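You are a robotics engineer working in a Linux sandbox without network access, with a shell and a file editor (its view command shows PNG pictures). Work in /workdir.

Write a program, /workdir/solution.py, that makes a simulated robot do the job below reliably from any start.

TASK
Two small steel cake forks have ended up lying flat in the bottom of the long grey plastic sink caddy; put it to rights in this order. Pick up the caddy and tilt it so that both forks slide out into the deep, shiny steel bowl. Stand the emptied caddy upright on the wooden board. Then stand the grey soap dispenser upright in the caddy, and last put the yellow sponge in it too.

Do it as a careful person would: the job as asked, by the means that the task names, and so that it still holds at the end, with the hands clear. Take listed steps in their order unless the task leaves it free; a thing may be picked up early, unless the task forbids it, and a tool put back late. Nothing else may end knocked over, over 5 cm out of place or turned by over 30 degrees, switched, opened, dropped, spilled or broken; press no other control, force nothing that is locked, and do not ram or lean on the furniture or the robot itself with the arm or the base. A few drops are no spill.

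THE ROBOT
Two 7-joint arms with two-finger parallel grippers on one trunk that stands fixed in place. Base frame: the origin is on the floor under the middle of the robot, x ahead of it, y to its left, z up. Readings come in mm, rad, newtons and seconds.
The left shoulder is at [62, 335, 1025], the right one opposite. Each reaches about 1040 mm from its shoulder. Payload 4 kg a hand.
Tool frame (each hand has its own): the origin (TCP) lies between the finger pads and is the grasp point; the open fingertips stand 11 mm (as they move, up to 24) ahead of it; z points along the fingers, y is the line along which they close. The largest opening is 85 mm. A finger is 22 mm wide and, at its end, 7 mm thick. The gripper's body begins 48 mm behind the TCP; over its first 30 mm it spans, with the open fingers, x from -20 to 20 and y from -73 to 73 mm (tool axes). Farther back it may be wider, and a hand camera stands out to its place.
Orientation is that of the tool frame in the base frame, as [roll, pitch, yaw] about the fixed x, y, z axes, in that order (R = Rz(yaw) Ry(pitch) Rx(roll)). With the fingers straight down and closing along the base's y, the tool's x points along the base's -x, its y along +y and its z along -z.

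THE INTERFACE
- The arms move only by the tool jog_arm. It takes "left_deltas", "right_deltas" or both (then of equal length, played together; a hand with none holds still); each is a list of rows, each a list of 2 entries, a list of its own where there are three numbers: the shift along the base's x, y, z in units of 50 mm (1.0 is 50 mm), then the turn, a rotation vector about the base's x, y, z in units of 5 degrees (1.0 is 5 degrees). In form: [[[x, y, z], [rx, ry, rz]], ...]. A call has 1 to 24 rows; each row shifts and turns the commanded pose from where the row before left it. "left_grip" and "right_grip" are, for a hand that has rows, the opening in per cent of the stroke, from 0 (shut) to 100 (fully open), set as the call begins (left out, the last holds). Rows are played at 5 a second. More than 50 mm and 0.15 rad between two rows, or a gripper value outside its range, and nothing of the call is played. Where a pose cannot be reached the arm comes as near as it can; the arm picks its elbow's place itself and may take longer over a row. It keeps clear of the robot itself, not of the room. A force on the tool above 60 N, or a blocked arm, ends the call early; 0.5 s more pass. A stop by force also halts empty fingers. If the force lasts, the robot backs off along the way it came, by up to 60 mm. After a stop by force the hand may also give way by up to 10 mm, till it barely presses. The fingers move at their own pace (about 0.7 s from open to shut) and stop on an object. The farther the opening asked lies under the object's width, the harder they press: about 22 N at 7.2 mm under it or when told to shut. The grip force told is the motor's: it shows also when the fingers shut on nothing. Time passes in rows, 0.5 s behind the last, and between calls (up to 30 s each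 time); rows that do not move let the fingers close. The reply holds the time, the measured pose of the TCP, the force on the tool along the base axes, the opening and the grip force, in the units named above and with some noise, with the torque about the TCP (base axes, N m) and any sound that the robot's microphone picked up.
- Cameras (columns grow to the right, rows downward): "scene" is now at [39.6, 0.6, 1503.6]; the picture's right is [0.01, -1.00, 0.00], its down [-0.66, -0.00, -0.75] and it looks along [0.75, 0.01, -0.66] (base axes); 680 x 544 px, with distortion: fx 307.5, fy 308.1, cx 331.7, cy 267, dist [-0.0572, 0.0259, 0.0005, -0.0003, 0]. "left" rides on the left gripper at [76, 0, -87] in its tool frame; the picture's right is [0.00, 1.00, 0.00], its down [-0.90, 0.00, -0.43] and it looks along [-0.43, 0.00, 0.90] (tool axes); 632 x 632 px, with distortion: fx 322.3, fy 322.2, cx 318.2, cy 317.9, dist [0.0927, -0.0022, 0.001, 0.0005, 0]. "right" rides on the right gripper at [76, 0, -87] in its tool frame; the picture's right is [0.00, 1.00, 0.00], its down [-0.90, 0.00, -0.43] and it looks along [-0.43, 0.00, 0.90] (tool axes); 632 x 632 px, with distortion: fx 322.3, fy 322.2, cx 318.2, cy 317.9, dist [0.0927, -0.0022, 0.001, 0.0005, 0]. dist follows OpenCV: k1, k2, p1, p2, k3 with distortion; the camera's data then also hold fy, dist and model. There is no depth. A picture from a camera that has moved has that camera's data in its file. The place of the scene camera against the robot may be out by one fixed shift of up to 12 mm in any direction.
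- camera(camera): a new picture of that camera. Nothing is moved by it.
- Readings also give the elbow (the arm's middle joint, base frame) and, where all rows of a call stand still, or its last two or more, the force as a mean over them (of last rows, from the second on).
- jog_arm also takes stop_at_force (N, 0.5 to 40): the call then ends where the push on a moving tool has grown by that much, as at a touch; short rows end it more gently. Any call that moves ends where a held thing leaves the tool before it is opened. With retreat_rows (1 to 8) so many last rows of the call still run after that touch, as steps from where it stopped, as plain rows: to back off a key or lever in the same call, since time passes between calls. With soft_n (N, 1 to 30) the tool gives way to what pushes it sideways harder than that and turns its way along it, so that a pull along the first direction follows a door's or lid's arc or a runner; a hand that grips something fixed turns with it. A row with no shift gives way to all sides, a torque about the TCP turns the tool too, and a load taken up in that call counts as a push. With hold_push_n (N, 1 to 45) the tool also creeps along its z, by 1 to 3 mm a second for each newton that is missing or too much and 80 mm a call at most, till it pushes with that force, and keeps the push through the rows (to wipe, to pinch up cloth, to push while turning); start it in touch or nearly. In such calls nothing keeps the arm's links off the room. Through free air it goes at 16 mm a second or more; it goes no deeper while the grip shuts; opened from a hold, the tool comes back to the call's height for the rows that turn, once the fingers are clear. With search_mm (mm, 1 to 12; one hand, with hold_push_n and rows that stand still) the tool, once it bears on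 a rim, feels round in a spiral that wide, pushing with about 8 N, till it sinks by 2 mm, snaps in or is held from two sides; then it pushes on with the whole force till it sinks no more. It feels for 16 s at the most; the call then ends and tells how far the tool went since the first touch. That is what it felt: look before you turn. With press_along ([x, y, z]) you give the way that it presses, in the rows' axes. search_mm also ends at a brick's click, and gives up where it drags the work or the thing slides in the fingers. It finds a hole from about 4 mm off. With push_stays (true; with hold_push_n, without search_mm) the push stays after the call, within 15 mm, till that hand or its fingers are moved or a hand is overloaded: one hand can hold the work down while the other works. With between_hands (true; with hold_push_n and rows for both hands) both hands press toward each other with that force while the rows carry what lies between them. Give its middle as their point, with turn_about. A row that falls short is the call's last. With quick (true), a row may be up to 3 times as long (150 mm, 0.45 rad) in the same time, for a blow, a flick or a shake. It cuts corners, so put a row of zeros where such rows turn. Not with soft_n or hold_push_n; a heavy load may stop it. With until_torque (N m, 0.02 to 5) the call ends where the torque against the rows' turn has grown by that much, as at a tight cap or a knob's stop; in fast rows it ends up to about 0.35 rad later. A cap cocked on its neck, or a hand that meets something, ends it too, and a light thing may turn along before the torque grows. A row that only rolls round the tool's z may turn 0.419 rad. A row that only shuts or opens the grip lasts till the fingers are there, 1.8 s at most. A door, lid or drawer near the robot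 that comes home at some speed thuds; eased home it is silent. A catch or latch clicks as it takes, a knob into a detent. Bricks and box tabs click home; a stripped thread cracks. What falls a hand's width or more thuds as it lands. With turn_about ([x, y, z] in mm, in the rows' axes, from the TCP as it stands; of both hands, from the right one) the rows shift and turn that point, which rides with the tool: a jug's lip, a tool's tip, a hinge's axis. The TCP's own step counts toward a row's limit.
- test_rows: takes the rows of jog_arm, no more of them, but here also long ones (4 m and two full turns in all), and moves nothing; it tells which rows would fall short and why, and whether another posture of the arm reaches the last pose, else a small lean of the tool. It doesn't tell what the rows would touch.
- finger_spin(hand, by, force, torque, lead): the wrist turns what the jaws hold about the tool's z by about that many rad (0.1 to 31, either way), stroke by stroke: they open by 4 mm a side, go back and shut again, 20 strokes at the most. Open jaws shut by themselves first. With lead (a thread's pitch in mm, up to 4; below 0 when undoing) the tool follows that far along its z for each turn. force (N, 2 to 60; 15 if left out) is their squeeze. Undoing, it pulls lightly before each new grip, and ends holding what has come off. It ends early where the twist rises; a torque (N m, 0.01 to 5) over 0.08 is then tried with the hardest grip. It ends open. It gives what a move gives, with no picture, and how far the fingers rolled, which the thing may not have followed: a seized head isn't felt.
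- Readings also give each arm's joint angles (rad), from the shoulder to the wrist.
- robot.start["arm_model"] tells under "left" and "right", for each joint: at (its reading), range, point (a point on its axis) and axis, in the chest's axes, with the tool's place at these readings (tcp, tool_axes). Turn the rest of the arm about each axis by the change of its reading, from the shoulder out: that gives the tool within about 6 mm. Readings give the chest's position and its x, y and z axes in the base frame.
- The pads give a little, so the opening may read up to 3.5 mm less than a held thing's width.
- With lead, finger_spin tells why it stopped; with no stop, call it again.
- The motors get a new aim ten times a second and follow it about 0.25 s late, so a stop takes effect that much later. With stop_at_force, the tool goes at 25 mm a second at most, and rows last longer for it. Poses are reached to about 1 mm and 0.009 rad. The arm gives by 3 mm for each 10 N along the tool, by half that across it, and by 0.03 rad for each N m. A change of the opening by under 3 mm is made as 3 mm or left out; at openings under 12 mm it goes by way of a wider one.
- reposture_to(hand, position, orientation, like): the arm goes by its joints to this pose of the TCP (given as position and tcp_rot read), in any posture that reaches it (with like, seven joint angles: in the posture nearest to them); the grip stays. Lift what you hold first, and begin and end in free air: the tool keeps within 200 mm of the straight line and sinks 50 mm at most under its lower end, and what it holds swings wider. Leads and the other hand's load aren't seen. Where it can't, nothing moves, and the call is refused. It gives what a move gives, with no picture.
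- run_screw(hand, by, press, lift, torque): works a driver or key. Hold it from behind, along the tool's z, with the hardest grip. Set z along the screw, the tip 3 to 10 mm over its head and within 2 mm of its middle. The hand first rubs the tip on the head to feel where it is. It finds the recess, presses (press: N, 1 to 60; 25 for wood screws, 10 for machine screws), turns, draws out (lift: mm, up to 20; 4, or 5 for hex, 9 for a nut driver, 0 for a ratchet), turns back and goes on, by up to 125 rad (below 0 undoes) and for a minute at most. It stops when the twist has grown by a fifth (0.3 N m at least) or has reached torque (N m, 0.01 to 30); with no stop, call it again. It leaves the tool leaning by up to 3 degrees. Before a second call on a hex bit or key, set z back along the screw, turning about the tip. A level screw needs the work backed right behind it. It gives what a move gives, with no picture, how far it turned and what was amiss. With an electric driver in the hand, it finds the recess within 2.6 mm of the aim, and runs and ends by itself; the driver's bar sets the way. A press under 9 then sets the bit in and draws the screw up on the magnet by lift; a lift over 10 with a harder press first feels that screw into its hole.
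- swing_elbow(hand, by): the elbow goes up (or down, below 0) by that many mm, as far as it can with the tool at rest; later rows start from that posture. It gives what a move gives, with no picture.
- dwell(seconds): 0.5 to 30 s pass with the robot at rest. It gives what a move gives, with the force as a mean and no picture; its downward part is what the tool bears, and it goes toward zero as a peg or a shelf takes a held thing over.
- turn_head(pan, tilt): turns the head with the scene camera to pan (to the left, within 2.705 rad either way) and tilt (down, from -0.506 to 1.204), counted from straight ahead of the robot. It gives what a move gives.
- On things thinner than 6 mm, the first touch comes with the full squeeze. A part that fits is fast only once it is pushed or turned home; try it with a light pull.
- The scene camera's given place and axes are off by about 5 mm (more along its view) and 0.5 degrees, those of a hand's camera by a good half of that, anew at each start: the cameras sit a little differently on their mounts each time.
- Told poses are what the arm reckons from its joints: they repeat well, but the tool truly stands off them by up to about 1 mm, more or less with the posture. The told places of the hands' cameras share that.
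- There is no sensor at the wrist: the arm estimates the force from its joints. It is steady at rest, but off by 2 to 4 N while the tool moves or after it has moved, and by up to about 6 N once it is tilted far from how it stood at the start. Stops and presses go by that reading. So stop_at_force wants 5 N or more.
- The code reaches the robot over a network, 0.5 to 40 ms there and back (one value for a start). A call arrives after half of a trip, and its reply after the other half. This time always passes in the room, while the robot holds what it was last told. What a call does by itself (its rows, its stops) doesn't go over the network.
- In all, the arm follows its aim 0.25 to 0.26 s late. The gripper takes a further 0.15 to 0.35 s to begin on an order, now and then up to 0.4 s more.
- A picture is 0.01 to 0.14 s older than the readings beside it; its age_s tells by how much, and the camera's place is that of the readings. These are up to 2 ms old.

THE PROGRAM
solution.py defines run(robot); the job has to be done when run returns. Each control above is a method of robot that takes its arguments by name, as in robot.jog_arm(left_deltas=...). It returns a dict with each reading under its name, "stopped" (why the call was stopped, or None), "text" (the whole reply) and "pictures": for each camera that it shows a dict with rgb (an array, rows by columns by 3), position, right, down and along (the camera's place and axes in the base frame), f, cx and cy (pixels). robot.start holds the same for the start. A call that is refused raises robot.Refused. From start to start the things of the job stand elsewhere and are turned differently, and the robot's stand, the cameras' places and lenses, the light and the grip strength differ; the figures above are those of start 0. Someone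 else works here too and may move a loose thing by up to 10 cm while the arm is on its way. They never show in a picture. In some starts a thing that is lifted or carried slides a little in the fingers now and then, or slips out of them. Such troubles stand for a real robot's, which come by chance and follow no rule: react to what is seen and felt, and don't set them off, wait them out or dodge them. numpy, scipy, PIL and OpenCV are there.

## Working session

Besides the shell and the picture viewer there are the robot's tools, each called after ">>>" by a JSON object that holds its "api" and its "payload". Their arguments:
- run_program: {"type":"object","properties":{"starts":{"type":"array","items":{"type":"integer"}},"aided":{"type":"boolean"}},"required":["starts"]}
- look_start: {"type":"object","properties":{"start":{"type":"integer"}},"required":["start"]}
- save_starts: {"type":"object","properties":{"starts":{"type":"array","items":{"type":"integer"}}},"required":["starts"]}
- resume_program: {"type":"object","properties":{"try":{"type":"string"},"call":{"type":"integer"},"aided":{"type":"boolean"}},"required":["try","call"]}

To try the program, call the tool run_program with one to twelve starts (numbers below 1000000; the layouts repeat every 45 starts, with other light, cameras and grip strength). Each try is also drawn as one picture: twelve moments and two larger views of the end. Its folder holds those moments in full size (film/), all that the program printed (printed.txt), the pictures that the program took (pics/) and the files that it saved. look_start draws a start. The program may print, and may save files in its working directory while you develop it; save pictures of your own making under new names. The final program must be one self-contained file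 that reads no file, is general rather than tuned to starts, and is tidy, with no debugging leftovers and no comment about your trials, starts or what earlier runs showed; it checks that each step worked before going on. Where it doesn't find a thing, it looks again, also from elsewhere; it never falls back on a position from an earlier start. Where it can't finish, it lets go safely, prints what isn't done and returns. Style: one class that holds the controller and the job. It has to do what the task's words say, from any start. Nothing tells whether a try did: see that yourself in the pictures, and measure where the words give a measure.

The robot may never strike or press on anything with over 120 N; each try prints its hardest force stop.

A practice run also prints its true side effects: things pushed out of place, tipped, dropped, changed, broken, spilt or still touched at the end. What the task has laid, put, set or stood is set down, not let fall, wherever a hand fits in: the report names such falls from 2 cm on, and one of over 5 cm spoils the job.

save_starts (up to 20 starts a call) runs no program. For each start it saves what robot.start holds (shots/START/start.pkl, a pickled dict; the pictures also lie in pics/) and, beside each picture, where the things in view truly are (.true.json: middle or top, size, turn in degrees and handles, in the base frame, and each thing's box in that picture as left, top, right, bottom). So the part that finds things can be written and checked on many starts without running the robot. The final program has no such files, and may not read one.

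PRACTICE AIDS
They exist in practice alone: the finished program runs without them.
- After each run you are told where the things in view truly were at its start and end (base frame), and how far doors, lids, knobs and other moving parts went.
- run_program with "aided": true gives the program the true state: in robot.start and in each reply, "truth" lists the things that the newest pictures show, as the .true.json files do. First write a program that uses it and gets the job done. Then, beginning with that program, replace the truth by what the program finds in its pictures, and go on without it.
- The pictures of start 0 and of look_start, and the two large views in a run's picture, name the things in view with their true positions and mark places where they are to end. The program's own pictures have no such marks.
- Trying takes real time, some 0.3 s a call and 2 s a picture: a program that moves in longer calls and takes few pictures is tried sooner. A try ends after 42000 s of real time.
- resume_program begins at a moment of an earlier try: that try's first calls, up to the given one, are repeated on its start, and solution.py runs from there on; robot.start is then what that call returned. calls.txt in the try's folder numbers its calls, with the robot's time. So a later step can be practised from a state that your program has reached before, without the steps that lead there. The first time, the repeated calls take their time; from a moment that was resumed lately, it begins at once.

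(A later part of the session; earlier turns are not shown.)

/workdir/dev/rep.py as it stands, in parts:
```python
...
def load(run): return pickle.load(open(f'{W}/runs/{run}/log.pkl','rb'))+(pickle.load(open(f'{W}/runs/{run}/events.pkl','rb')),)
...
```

View /tmp/m44.png

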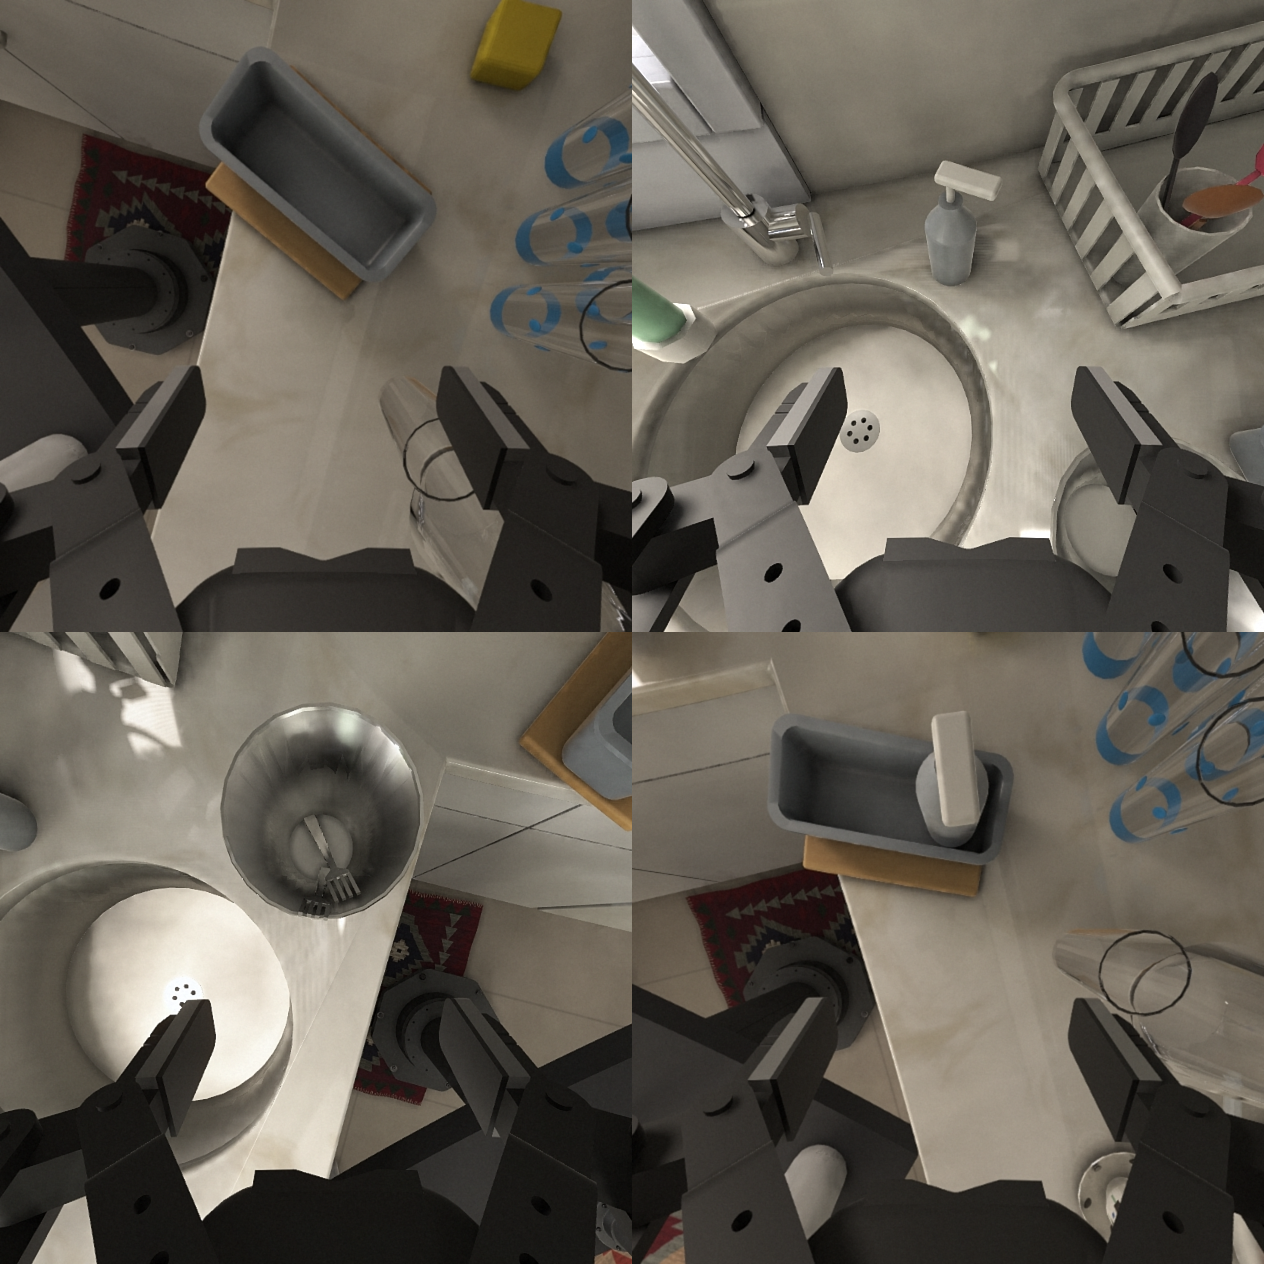

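```bash
cd /workdir; cat > /tmp/bowls.py <<'E'
import json,glob,os
import numpy as np
from PIL import Image, ImageDraw
W=Image.new('RGB',(5*380,2*380))
for k,s in enumerate(range(35,45)):
    d=f'runs/027_start{s}/pics'
    c=[]
    for f in sorted(glob.glob(d+'/*_left.json')+glob.glob(d+'/*_right.json')):
        j=json.load(open(f)); p=np.array(j['position']); a=np.array(j['along'])
        n=int(os.path.basename(f)[:3])
        if n>70 and 1235<p[2]<1300 and a[2]<-0.98 and p[1]>-60 and p[0]>450: c.append((f,j))
    print(s,[(os.path.basename(f),j['position']) for f,j in c])
    if c:
        f,j=c[0]
        im=Image.open(f[:-5]+'.png').convert('RGB').crop((190,50,450,310)).resize((380,380),Image.LANCZOS)
        ImageDraw.Draw(im).text((5,5),f'{s} {os.path.basename(f)}',fill=(255,255,0))
        W.paste(im,((k%5)*380,(k//5)*380))
W.save('/tmp/bowls.png')
E
python3 /tmp/bowls.py; for s in 35 36 37 38 39 40 41 42 43 44; do echo "== $s: $(cat runs/027_start$s/printed.txt)"; done
```

```text
35 []
36 [('105_left.json', [642.5, 178.4, 1260.8])]
37 []
38 []
39 []
40 []
41 []
42 []
43 [('107_left.json', [644.2, 179.2, 1260.4])]
44 [('101_left.json', [594.9, 164.0, 1260.7])]
== 35: 
== 36: 
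== 37: Trying again: the dispenser slipped out.
== 38: 
== 39: 
== 40: 
== 41: 
== 42: 
== 43: 
== 44: 
```

View /tmp/bowls.png

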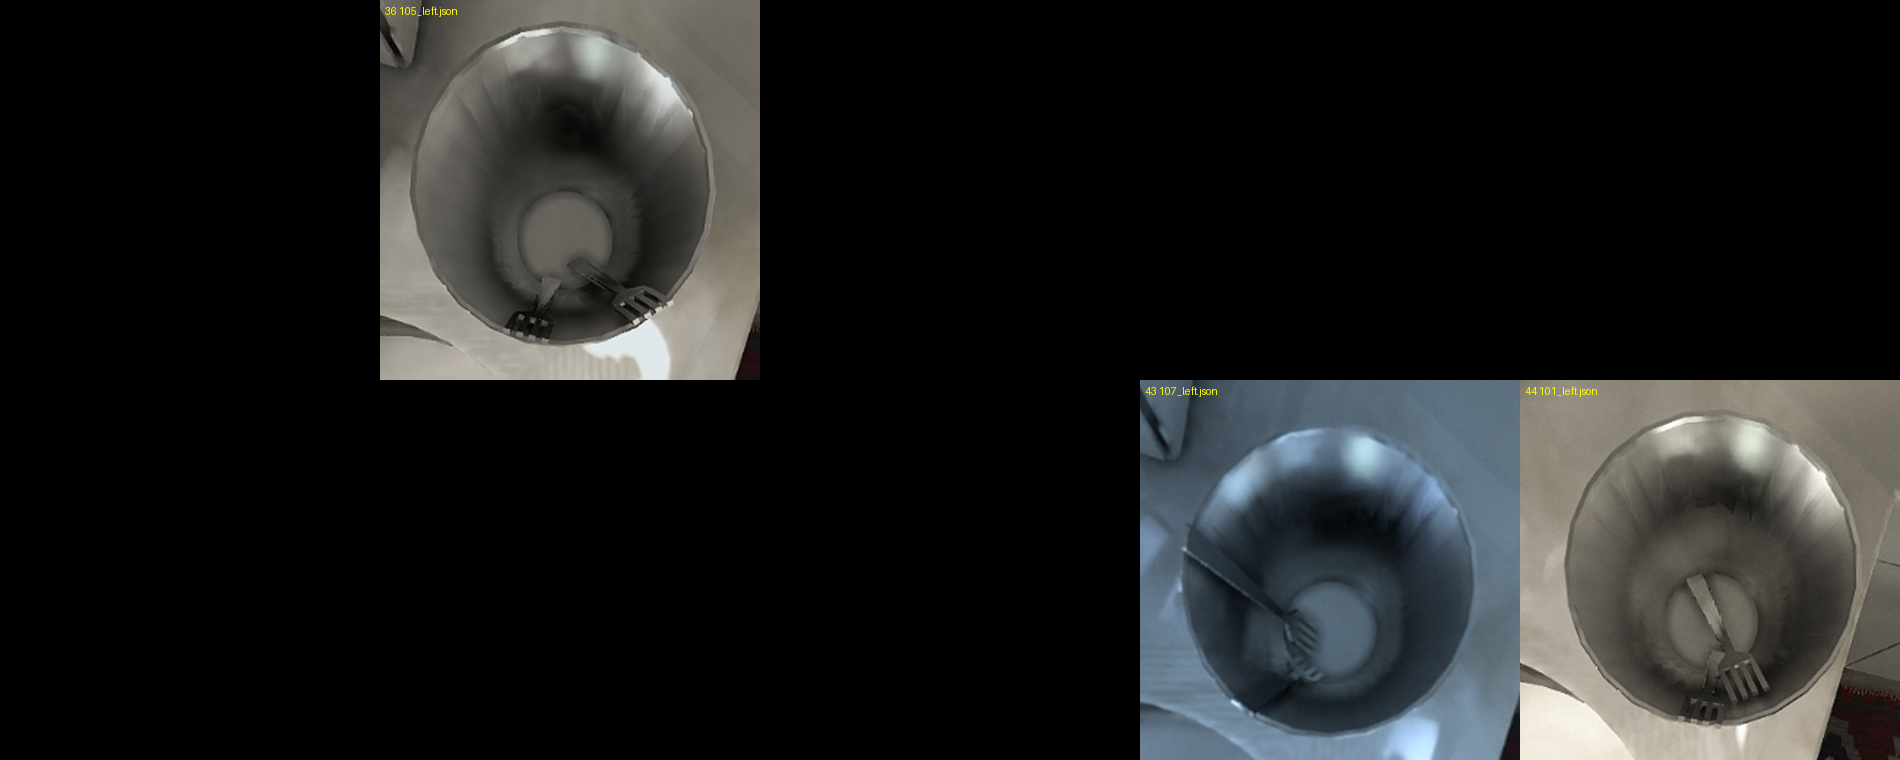

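View /workdir/runs/027_start37/film.png

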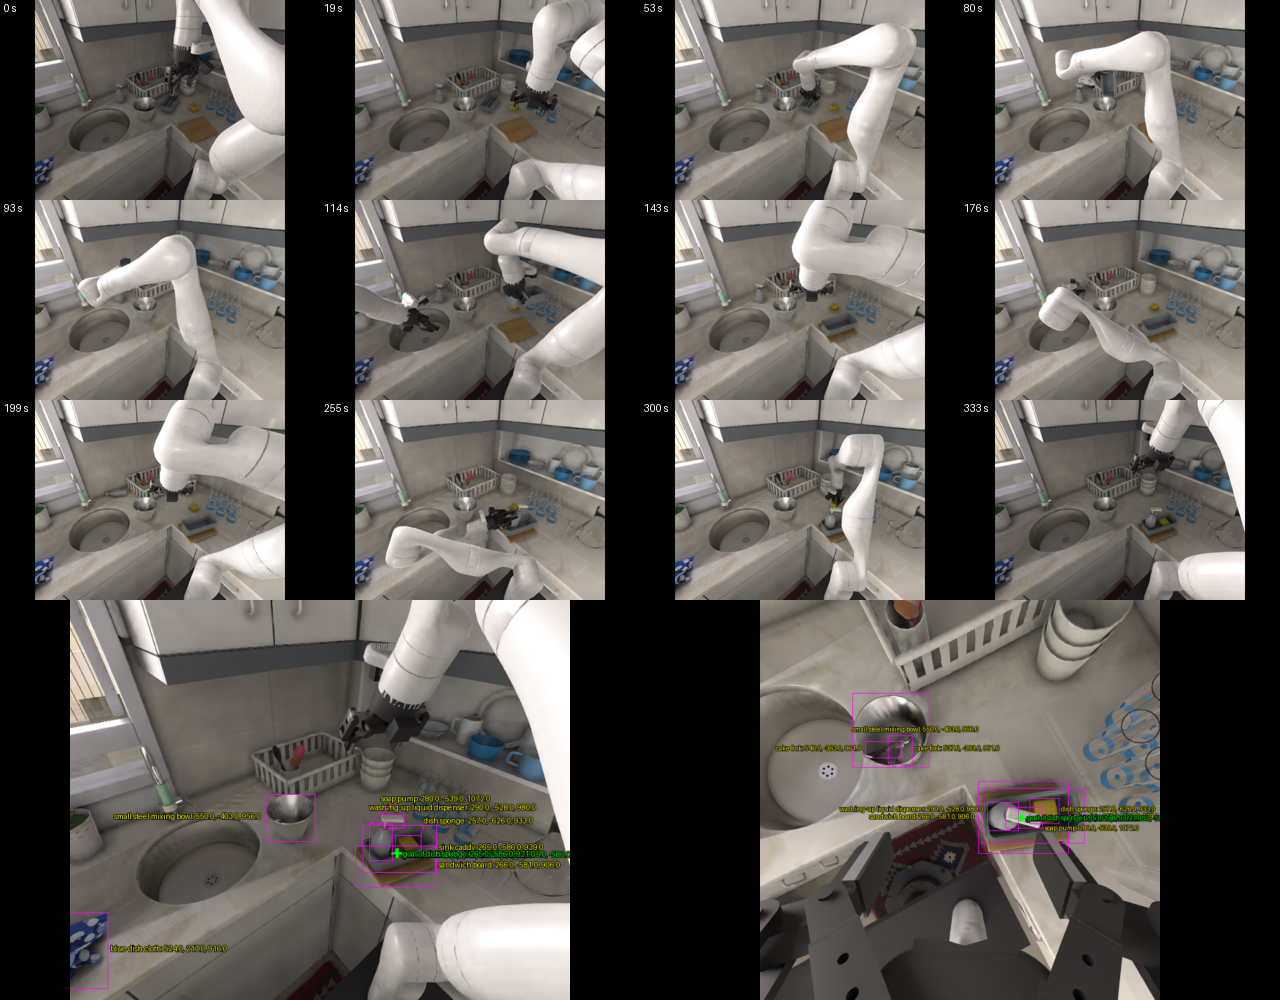

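View /workdir/runs/027_start38/film.png

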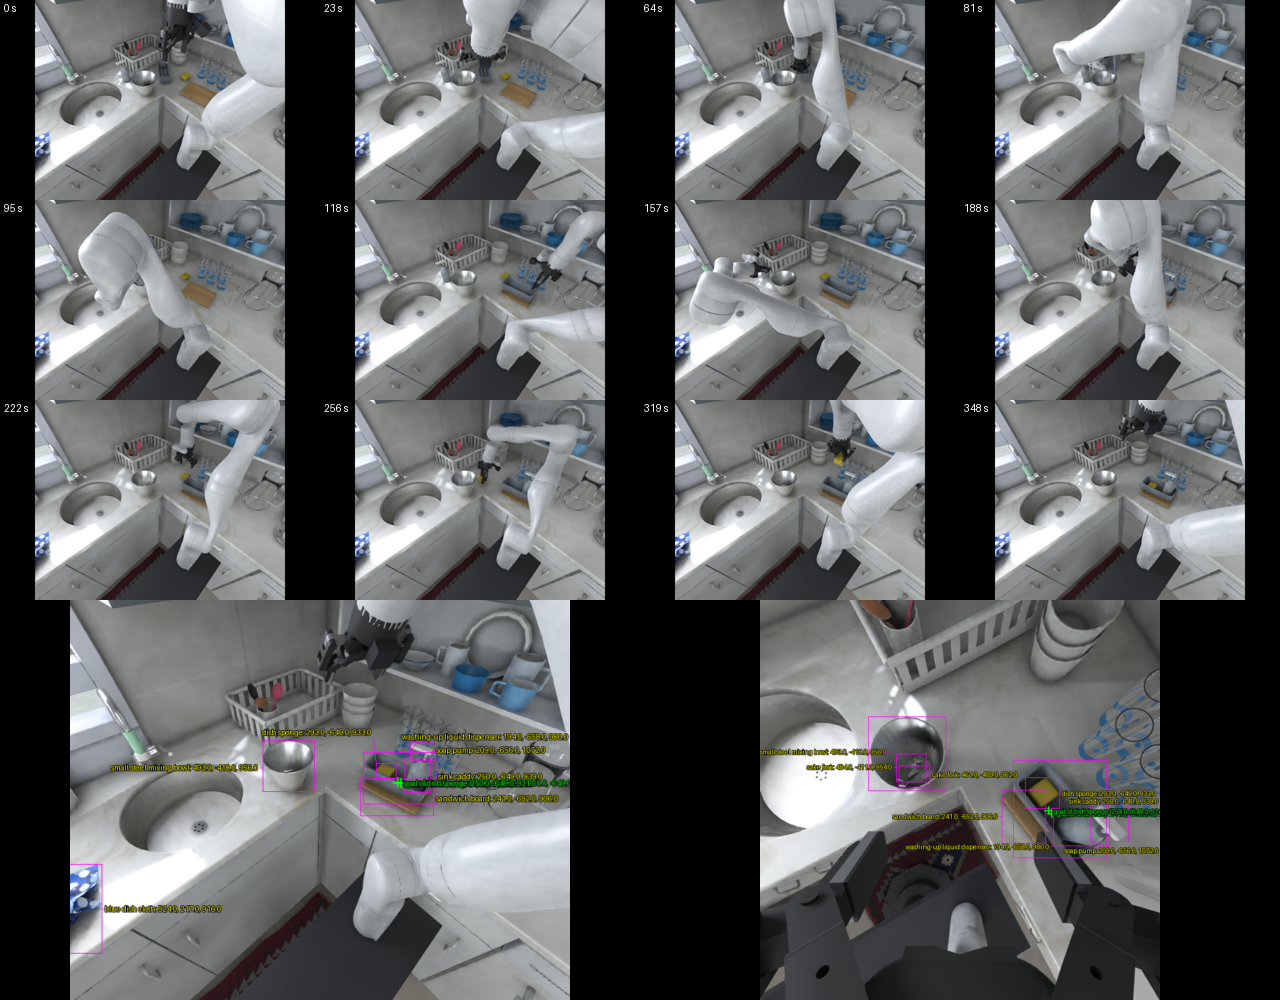

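View /workdir/runs/027_start41/film.png

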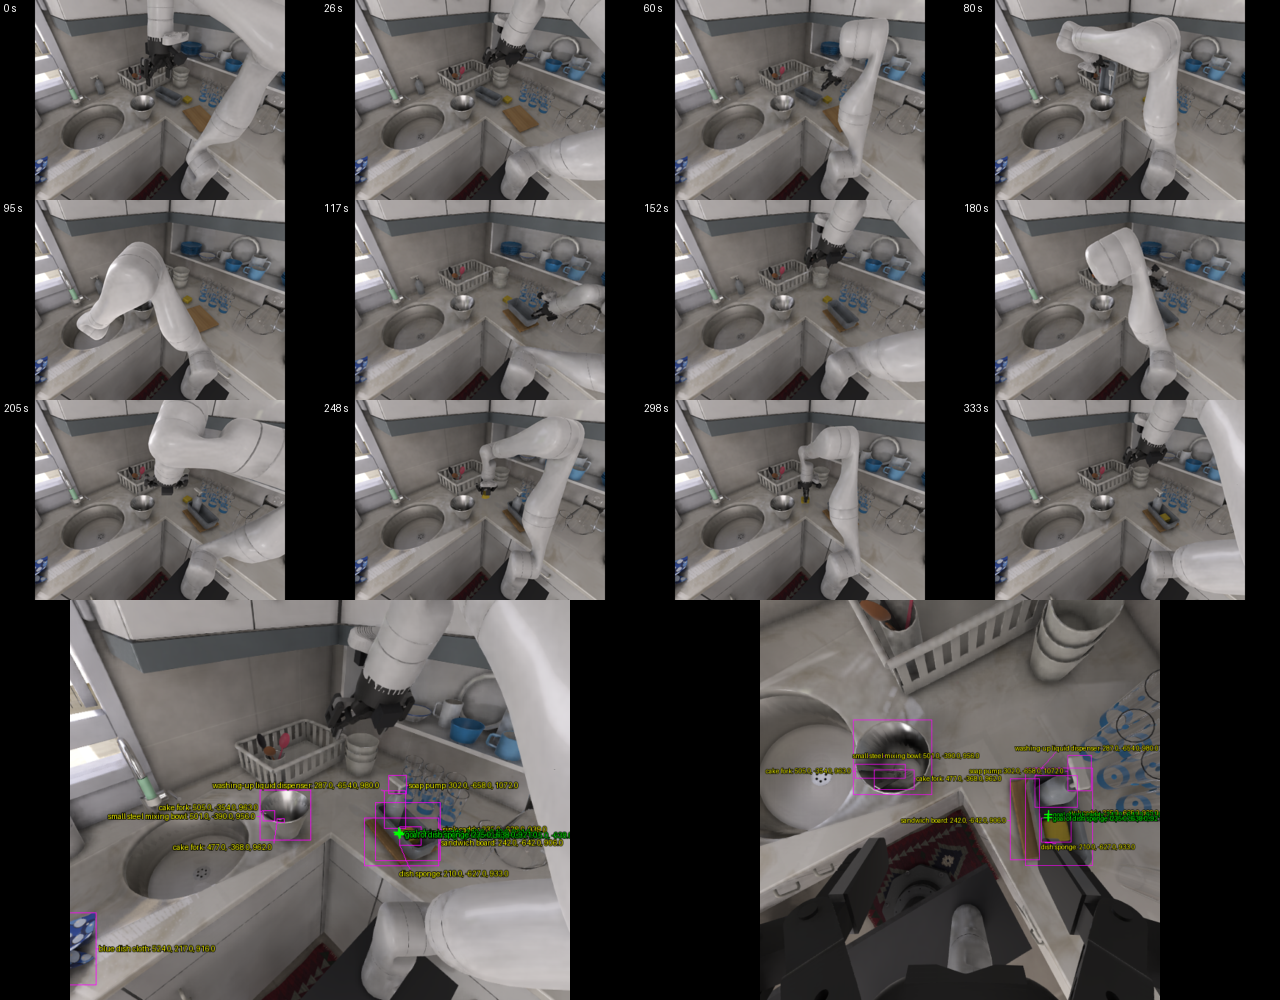

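```bash
cd /workdir; cat > /tmp/bowls.py <<'E'
import json,glob,os
import numpy as np
from PIL import Image, ImageDraw
W=Image.new('RGB',(5*380,2*380))
for k,s in enumerate(range(35,45)):
    d=f'runs/027_start{s}/pics'
    c=[]
    for f in sorted(glob.glob(d+'/*_left.json')+glob.glob(d+'/*_right.json')):
        j=json.load(open(f)); p=np.array(j['position']); a=np.array(j['along'])
        n=int(os.path.basename(f)[:3])
        if n>70 and 1256<p[2]<1264 and a[2]<-0.98: c.append((f,j))
    print(s,[(os.path.basename(f),j['position']) for f,j in c])
    if c:
        f,j=c[0]
        im=Image.open(f[:-5]+'.png').convert('RGB').crop((190,50,450,310)).resize((380,380),Image.LANCZOS)
        ImageDraw.Draw(im).text((5,5),f'{s} {os.path.basename(f)}',fill=(255,255,0))
        W.paste(im,((k%5)*380,(k//5)*380))
W.save('/tmp/bowls.png')
E
python3 /tmp/bowls.py; grep -n "def \|print(" solution.py | sed -n 1,200p; ls runs/027_start38/pics/*.png | tail -45 | xargs -n1 basename | tr '\n' ' '; echo; ls runs/027_start41/pics/*.png | tail -45 | xargs -n1 basename| tr '\n' ' '; echo; ls runs/027_start37/pics/*.png | xargs -n1 basename| tr '\n' ' '
```

```text
35 [('103_right.json', [548.5, -308.5, 1261.2])]
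36 [('105_left.json', [642.5, 178.4, 1260.8])]
37 [('107_right.json', [514.2, -340.4, 1261.4])]
38 [('185_right.json', [439.2, -486.2, 1256.1]), ('216_right.json', [295.3, -673.2, 1262.2])]
39 []
40 []
41 []
42 []
43 [('107_left.json', [644.2, 179.2, 1260.4])]
44 [('101_left.json', [594.9, 164.0, 1260.7])]
140:def pose(position=(0, 0, 0), yaw=0.0, pitch=0.0, roll=0.0):
152:def tool_pose(position, heading, lean):
157:def inverse(poses):
161:def apply(poses, points):
166:def shifted(poses, shift):
172:def yaw_of(poses):
176:def tilt_of(poses):
180:def is_tipped(place):
184:def turn_between(a, b):
190:def distance_between(a, b):
196:def glide(a, b, steps, long_way=False):
211:def combinations(*choices):
216:def blocks(frame, bounds):
225:def around(centres, radii):
230:def clearance(centres, radii, obstacles):
250:def on_counter(points, margin):
256:def over_worktop(points):
265:def fingertip(opening):
270:def hand_spheres(opening):
286:def load_spheres(name):
296:def width_between_pads(name, grips):
305:def lowest(places, name):
314:def solid(name, place):
322:def raised(places, name, floor):
327:def cheapest(cost, count):
333:def backed(tools, distance):
338:def is_under_pump(name, tools, grips):
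343:def leaving(name, tools, grips):
350:def best_of_each(cost, groups, count):
358:def ring(length, width, corner, z, x=0.0):
366:def marks(a, b, faces, outward, look, spacing):
374:def hull_marks(hull, look, spacing):
385:def line_marks(points, look, spacing):
392:def hull_of(rings):
397:def hulls_of(name):
402:def faces_of(name):
407:def marks_of(name, shaded=False):
427:def placed(rows, place):
435:def project(view, points):
447:def sample(view, points):
455:def make_view(picture, centres, radii):
476:def hides(name, place, eye, points):
490:def outline(view, rows, places, others=()):
512:def fits_colour(looks, blue, green):
518:def evidence(view, line, offsets, span):
534:def tally(views, rows, places, span, play=(0,), others=()):
547:def agreement(views, rows, places, span, play=(0,), others=()):
553:def shortlist(views, rows, places, others):
562:def moved(place, pivot, steps):
569:def refine(views, rows, start, pivot, freedom, reaches=(14, 10, 7, 5, 4, 3), others=()):
598:def search(views, rows, start, pivot, freedom, span, others=()):
609:def distinct(points, scores, count, apart):
621:    def __init__(self, robot):
640:    def call(self, control, **arguments):
646:    def tool(self, hand):
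650:    def joints(self, hand):
653:    def opening(self, hand):
657:    def rows(start, path, stride, sweep):
675:    def follow(self, hand, path, stride=30.0, sweep=0.1, **options):
684:    def is_at(self, hand, goal):
689:    def grip(self, hand, opening):
696:    def read_arm(self, hand):
709:    def forward(self, hand, q):
724:    def solve(self, hand, q, goals, rounds):
738:    def postures(self, hand, goals):
761:    def handedness(self, hand):
767:    def body(self, hand, q, opening):
779:    def penalty(self, gap, comfortable):
787:    def others(self, name):
790:    def surroundings(self, hand):
798:    def crowding(self, centres, radii, fixed, near=(), absent=()):
812:    def squeezing(self, name, places, fixed, ignored):
828:    def strain(self, hand, q, opening, fixed, load=None, near=(), absent=()):
840:    def trace(self, hand, q, paths, opening, load=None, cost=0.0, **scene):
854:    def routes(self, hand, goal):
875:    def travel(self, hand, goal, opening=None):
887:    def swing(self, hand, goal):
903:    def creep(self, hand, goals, stride, **scene):
911:    def go_to_best(self, hands, tools, extra):
925:    def rest(self, hand):
938:    def plan_grasp(self, name, grasps, liking, opening, onward):
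965:    def carrying(self, hand, name, tools, grips, ends, floors, long_way, inward):
986:    def reach(self, hand, tools):
990:    def drawn_in(self, hand, paths):
998:    def plan_delivery(self, hand, q, tools, grips, name, goals=None):
1034:    def pouring_poses(self, heading, tilts, cant=0.0):
1044:    def plan_pour(self, hand, q, tools, grips):
1067:    def grasps(self, name):
1099:    def spare_places(self, name):
1115:    def goals(self, name, grips):
1141:    def snap(self, camera):
1146:    def view_of(self, camera, picture):
1159:    def free_spots(self, step):
1166:    def find_room(self, view):
1180:    def remount(self, views, move):
1187:    def calibrate_hand(self, views):
1195:    def calibrate_head(self, view):
1202:    def resting_spots(self, name):
1217:    def guesses(self, name, views, prior):
1231:    def find(self, name, views, prior=None):
1261:    def measure_dispenser(self, views):
1275:    def measure_load(self, views):
1291:    def caddy_shows_forks(self, view):
1300:    def bowl_shows_forks(self, view):
1309:    def look_at(self, point, distance, views=()):
1328:    def hidden_share(self, hand, tools, point):
1336:    def overview(self):
1339:    def register(self):
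1353:    def survey(self):
1372:    def update(self, name, views):
1379:    def locate(self, name, views):
1393:    def has_moved(self, name, views, tolerance):
1407:    def review(self, name):
1416:    def check_bowl(self):
1423:        print("Not done: the caddy is empty, but no fork shows in the bowl.")
1425:    def is_holding(self, name, hand):
1428:    def hangs_straight(self):
1434:    def check_load(self):
1454:    def grips_for(name, grasps):
1459:    def options_for(self, name, spares=()):
1461:        def onward(hand, q, tools, grasps):
1476:    def rate_ends(self):
1485:    def pick_up(self, name, options):
1505:    def close_on(self, name, hand, grasp):
1526:    def carry(self, path):
1532:    def pour(self):
1556:    def tilt(self, heading, tilts, cants=0.0):
1564:    def way_to(self, goals):
1570:    def deliver(self, goals=None):
1592:    def lower(self, goal, slack):
1610:    def let_go(self, place):
1622:    def set_aside(self, spares):
1626:    def put_back(self):
1636:    def make_safe(self):
1651:    def is_placed(self, name):
1659:    def attempt(self, name):
1674:    def errand(self, name):
1680:                print(f"Trying again: {mishap}.")
1689:    def run(self):
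1701:            print("Not done:", trouble)
1706:def run(robot):
066_right.png 074_scene.png 075_left.png 076_right.png 090_right.png 092_scene.png 093_left.png 094_right.png 096_right.png 105_right.png 107_right.png 112_scene.png 113_left.png 114_right.png 120_scene.png 121_left.png 122_right.png 137_right.png 141_scene.png 142_left.png 143_right.png 153_right.png 155_right.png 159_scene.png 160_left.png 161_right.png 167_scene.png 168_left.png 169_right.png 185_right.png 189_scene.png 190_left.png 191_right.png 201_right.png 203_right.png 208_scene.png 209_left.png 210_right.png 214_scene.png 215_left.png 216_right.png 229_right.png 231_scene.png 232_left.png 233_right.png 
074_scene.png 075_left.png 076_right.png 090_right.png 092_scene.png 093_left.png 094_right.png 096_right.png 100_right.png 109_right.png 111_right.png 116_scene.png 117_left.png 118_right.png 124_scene.png 125_left.png 126_right.png 138_right.png 140_scene.png 141_left.png 142_right.png 151_right.png 154_right.png 158_scene.png 159_left.png 160_right.png 165_scene.png 166_left.png 167_right.png 178_right.png 180_scene.png 181_left.png 182_right.png 188_right.png 190_right.png 194_scene.png 195_left.png 196_right.png 200_scene.png 201_left.png 202_right.png 214_right.png 216_scene.png 217_left.png 218_right.png 
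000_left.png 000_right.png 000_scene.png 007_scene.png 008_left.png 009_right.png 011_right.png 015_right.png 020_right.png 033_right.png 035_right.png 040_scene.png 041_left.png 042_right.png 048_scene.png 049_left.png 050_right.png 055_scene.png 056_left.png 057_right.png 063_scene.png 064_left.png 065_right.png 073_scene.png 074_left.png 075_right.png 081_left.png 100_right.png 102_scene.png 103_left.png 104_right.png 107_right.png 116_right.png 118_right.png 123_scene.png 124_left.png 125_right.png 128_scene.png 129_left.png 130_right.png 142_right.png 145_scene.png 146_left.png 147_right.png 156_right.png 159_right.png 163_scene.png 164_left.png 165_right.png 170_scene.png 171_left.png 172_right.png 188_right.png 190_scene.png 191_left.png 192_right.png 198_right.png 200_right.png 204_scene.png 205_left.png 206_right.png 210_scene.png 211_left.png 212_right.png 224_right.png 226_scene.png 227_left.png 228_right.png 
```

View /tmp/bowls.png

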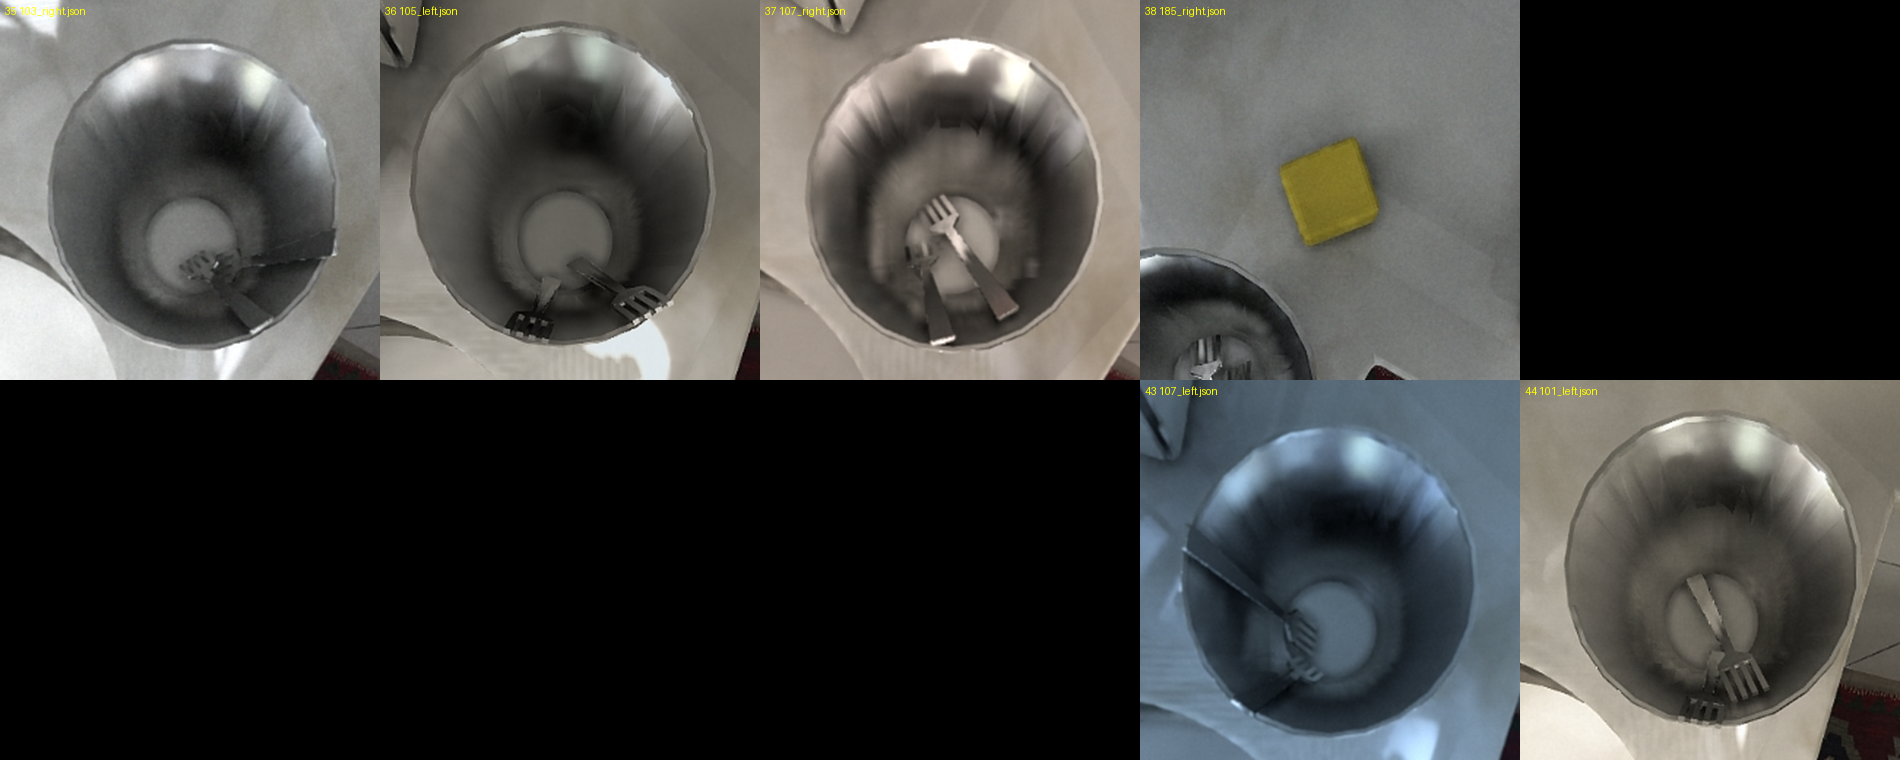

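```bash
cd /workdir; sed -n 1414,1453p solution.py; sed -n 1618,1708p solution.py; cat > /tmp/b2.py <<'E'
import json,glob,os
import numpy as np
from PIL import Image, ImageDraw
items=[]
for s in range(38,43):
    d=f'runs/027_start{s}/pics'
    fs=sorted(glob.glob(d+'/*.png'))
    nums={int(os.path.basename(f)[:3]) for f in fs}
    # first lone hand picture after the survey that follows the caddy's delivery
    sc=[int(os.path.basename(f)[:3]) for f in fs if 'scene' in f and int(os.path.basename(f)[:3])>84]
    f=[f for f in fs if int(os.path.basename(f)[:3])>sc[0]+2][0]
    items.append((s,f))
W=Image.new('RGB',(5*380,380))
for k,(s,f) in enumerate(items):
    im=Image.open(f).convert('RGB').crop((190,50,450,310)).resize((380,380),Image.LANCZOS)
    ImageDraw.Draw(im).text((5,5),f'{s} {os.path.basename(f)}',fill=(255,255,0))
    W.paste(im,(k*380,0))
W.save('/tmp/bowls2.png')
L=[(37,'125_right'),(37,'130_right'),(37,'142_right'),(37,'145_scene'),(38,'161_right'),(38,'169_right'),(38,'185_right'),(38,'210_right'),(41,'160_right'),(41,'167_right'),(41,'178_right'),(41,'196_right')]
W=Image.new('RGB',(4*420,3*420))
for k,(s,n) in enumerate(L):
    im=Image.open(f'runs/027_start{s}/pics/{n}.png').convert('RGB').resize((420,420),Image.LANCZOS)
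    ImageDraw.Draw(im).text((5,5),f'{s} {n}',fill=(255,255,0))
    W.paste(im,((k%4)*420,(k//4)*420))
W.save('/tmp/slips.png')
E
python3 /tmp/b2.py
```

```text
        return close

    def check_bowl(self):
        """Looks into the bowl, from up to three sides, for the forks."""
        views = []
        for _ in range(3):
            views += self.look_at(apply(self.things["bowl"], [(0, 0, BOWL_HEIGHT)])[0], 260, views)
            if views and self.update("bowl", views) and self.bowl_shows_forks(views[-1]):
                return
        print("Not done: the caddy is empty, but no fork shows in the bowl.")

    def is_holding(self, name, hand):
        return self.opening(hand) > HOLDS[name].least and self.state[hand + "_grip_force"] > 2

    def hangs_straight(self):
        """Whether the fingers hold the dispenser's neck, with its nozzle clear of the palm."""
        name, hand, grip = self.held
        return (is_under_pump(name, self.tool(hand), grip) and abs(self.opening(hand) - NECK_WIDTH) < 2
                and grip[2, 0] > -0.35)

    def check_load(self):
        """Makes sure that the thing is still well held and measures how; gives the views taken."""
        name, hand, grip = self.held
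        views = self.overview()
        if not self.is_holding(name, hand):
            self.held = None
            self.grip(hand, width_between_pads(name, grip) + HOLDS[name].release)
            away = leaving(name, self.tool(hand), grip @ pose((0, 0, -LIFT)))
            self.creep(hand, glide(self.tool(hand), away, 4), 15, absent=(name,))
            del self.things[name]
            raise Mishap(f"the {name} slipped out")
        self.held = name, hand, self.measure_load(views)
        self.things[name], self.width = self.tool(hand) @ self.held[2], self.opening(hand)
        if np.linalg.norm((inverse(self.held[2]) - inverse(grip))[:3, 3]) > 20 and not self.hangs_straight():
            raise Mishap(f"the {name} slid in the fingers")
        return views

    # ----------------------------------------------------------------------------- the job

    @staticmethod
        self.things[name], self.origin, self.held = place, place, None
        self.grip(hand, width + HOLDS[name].release)
        self.follow(hand, away, stride=10)

    def set_aside(self, spares):
        """Sets the held thing down at whichever of some spare places is easiest to get to."""
        self.deliver(min(spares, key=lambda goals: self.way_to(goals)[0]))

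    def put_back(self):
        """Sets the held thing down where it came from, if it is still over that place, or else aside."""
        name, hand, grip = self.held
        offset = (self.tool(hand) @ grip - self.origin)[:3, 3]
        above = np.hypot(*offset[:2]) < 30 and np.linalg.norm(turn_between(self.tool(hand) @ grip, self.origin)) < 0.25
        if above and (offset[2] < 8 or self.lower(self.origin, np.inf)):
            self.let_go(self.origin)
        else:
            self.set_aside(self.spare_places(name))

    def make_safe(self):
        """Sets down what is held, which then has to be found anew, and takes both hands away."""
        if self.held:
            name, hand, _ = self.held
            try:
                self.put_back()
            except Mishap:
                if self.held:
                    drop = lowest(self.things[name], name) - COUNTER
                    self.follow(hand, shifted(self.tool(hand), (0, 0, -drop)), stride=5, stop_at_force=7)
                    self.let_go(self.tool(hand) @ self.held[2])
            self.things.pop(name, None)
        for hand in HANDS:
            self.rest(hand)

    def is_placed(self, name):
        """Whether a thing, as last seen, stands where the job wants it."""
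        within = inverse(self.things[SUPPORTS[name]]) @ self.things[name]
        x, y, z = apply(within, [(0, 0, 15)])[0]
        if name == "caddy":
            return self.poured and np.hypot(x, y) < 35 and tilt_of(within) < 8
        return abs(x) < 80 and abs(y) < 25 and z < 45 and (name == "sponge" or tilt_of(within) < 10)

    def attempt(self, name):
        """Does a thing's errand; if it lies too awkwardly for that, first moves it into the open."""
        self.origin = self.things[name]
        if name == "dispenser":
            self.rate_ends()
        options = self.options_for(name)
        if not options:
            spares = self.spare_places(name)
            self.pick_up(name, self.options_for(name, spares))
            return self.set_aside(spares)
        self.pick_up(name, options)
        if name == "caddy" and not self.poured:
            self.pour()
        self.deliver()

    def errand(self, name):
        """Takes a thing to its place and looks whether it is there, trying again after mishaps."""
        for _ in range(12):
            try:
                self.attempt(name)
            except Mishap as mishap:
                print(f"Trying again: {mishap}.")
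            self.make_safe()
            close = self.review(name)
            if name == "caddy" and any(self.caddy_shows_forks(view) for view in close):
                self.poured = False
            if self.is_placed(name):
                return
        raise GiveUp(f"the {name} is not in its place")

    def run(self):
        """Does the steps in their order and leaves both hands empty and clear."""
        try:
            self.survey()
            self.errand("caddy")
            self.check_bowl()
            self.errand("dispenser")
            self.errand("sponge")
            for name in HOLDS:
                if not self.is_placed(name):
                    raise GiveUp(f"the {name} did not stay in its place")
        except (GiveUp, self.robot.Refused) as trouble:
            print("Not done:", trouble)
        if self.room is not None:
            self.make_safe()


def run(robot):
    CaddyJob(robot).run()
```

View /tmp/bowls2.png

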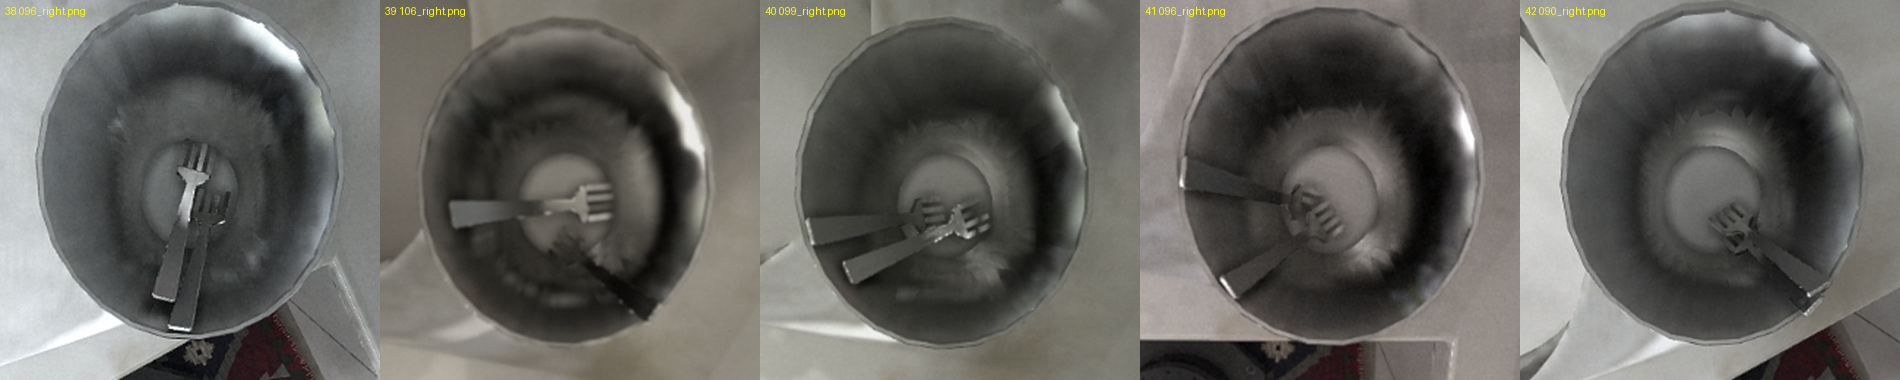

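View /tmp/slips.png

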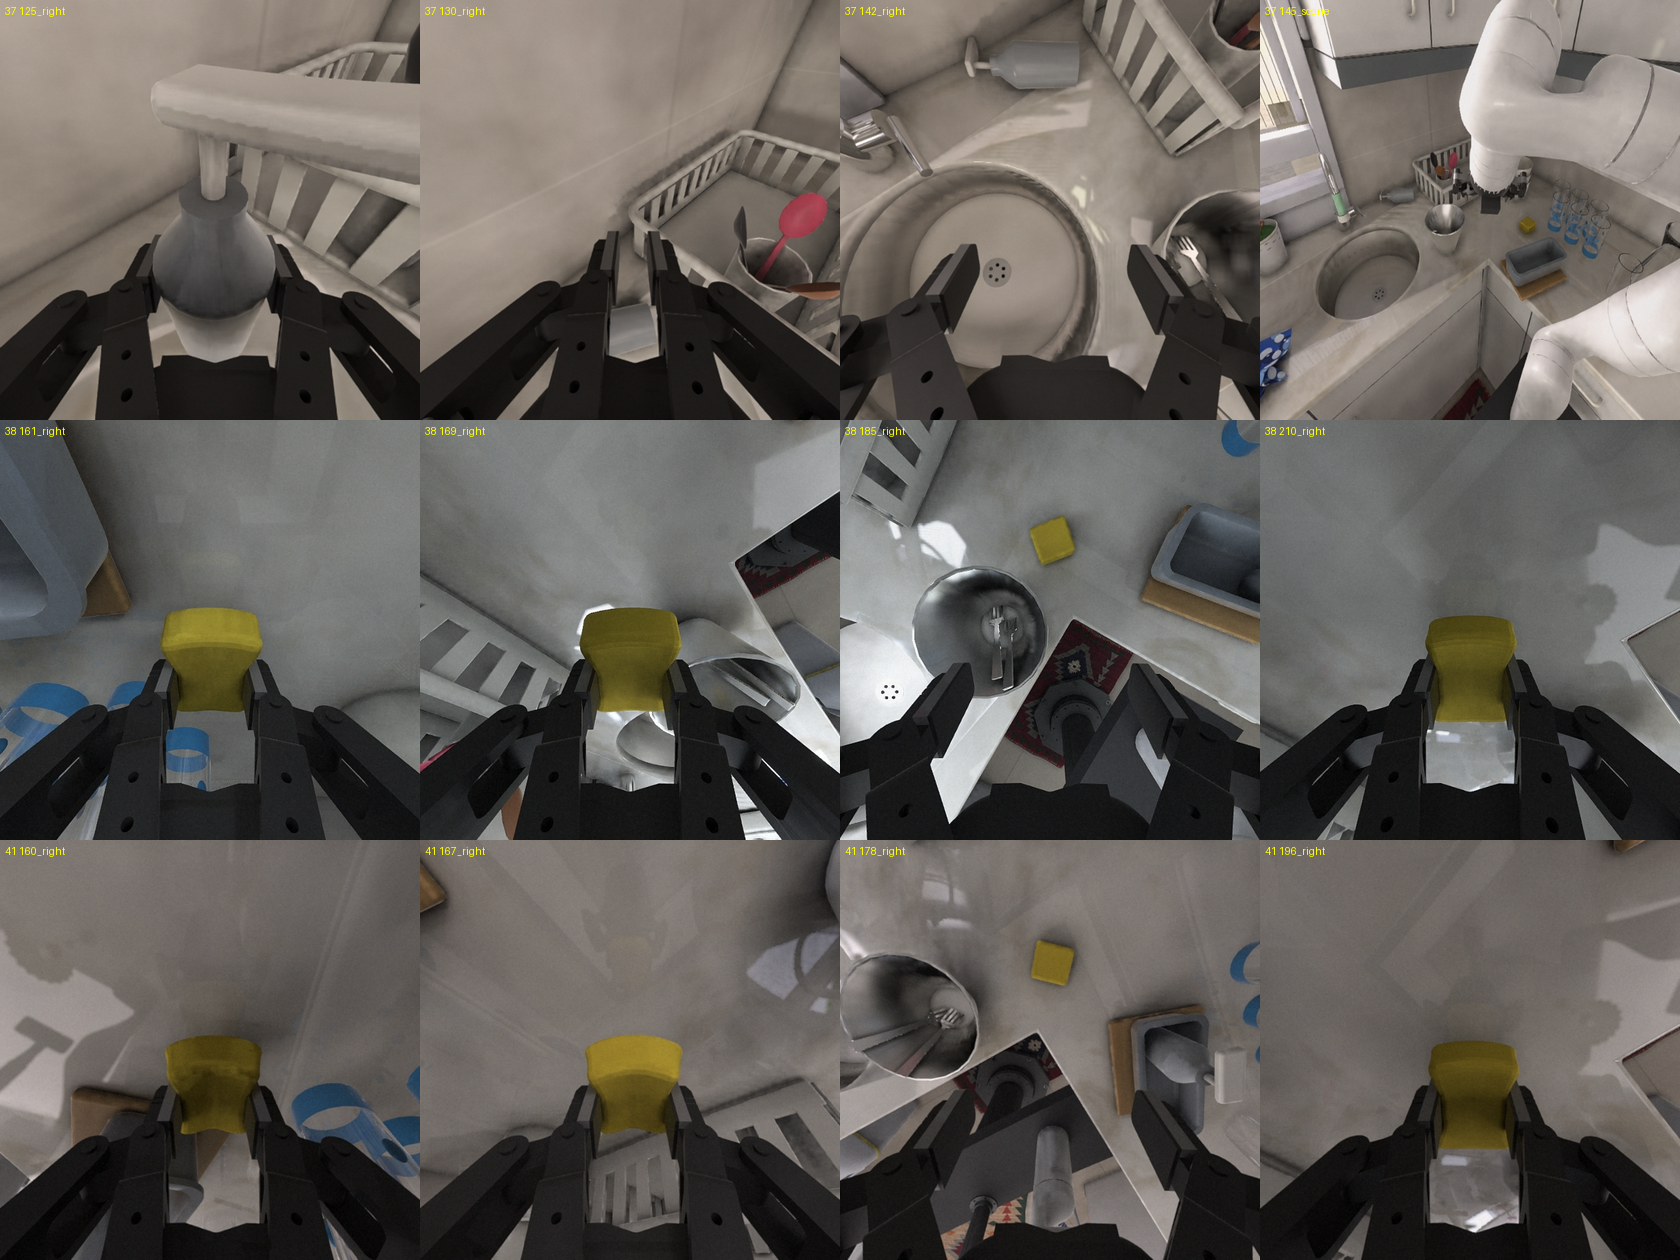

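```bash
cd /workdir; python3 -c "
from PIL import Image, ImageOps
im=Image.open('runs/027_start42/pics/090_right.png').convert('RGB').crop((300,165,420,285)).resize((720,720),Image.LANCZOS)
ImageOps.autocontrast(im,cutoff=1).save('/tmp/z42.png')"; cmp solution.py runs/027_start44/solution.py && echo same; grep -nE "open\(|truth|pickle|dbg|imwrite|\.save\(" solution.py; python3 -m py_compile solution.py && echo compiles
```

```text
same
compiles
```

View /tmp/z42.png

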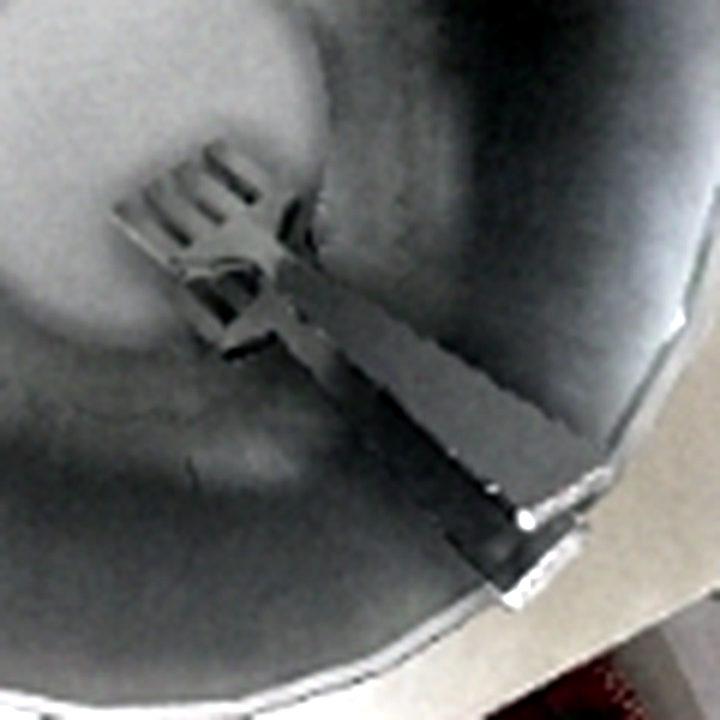

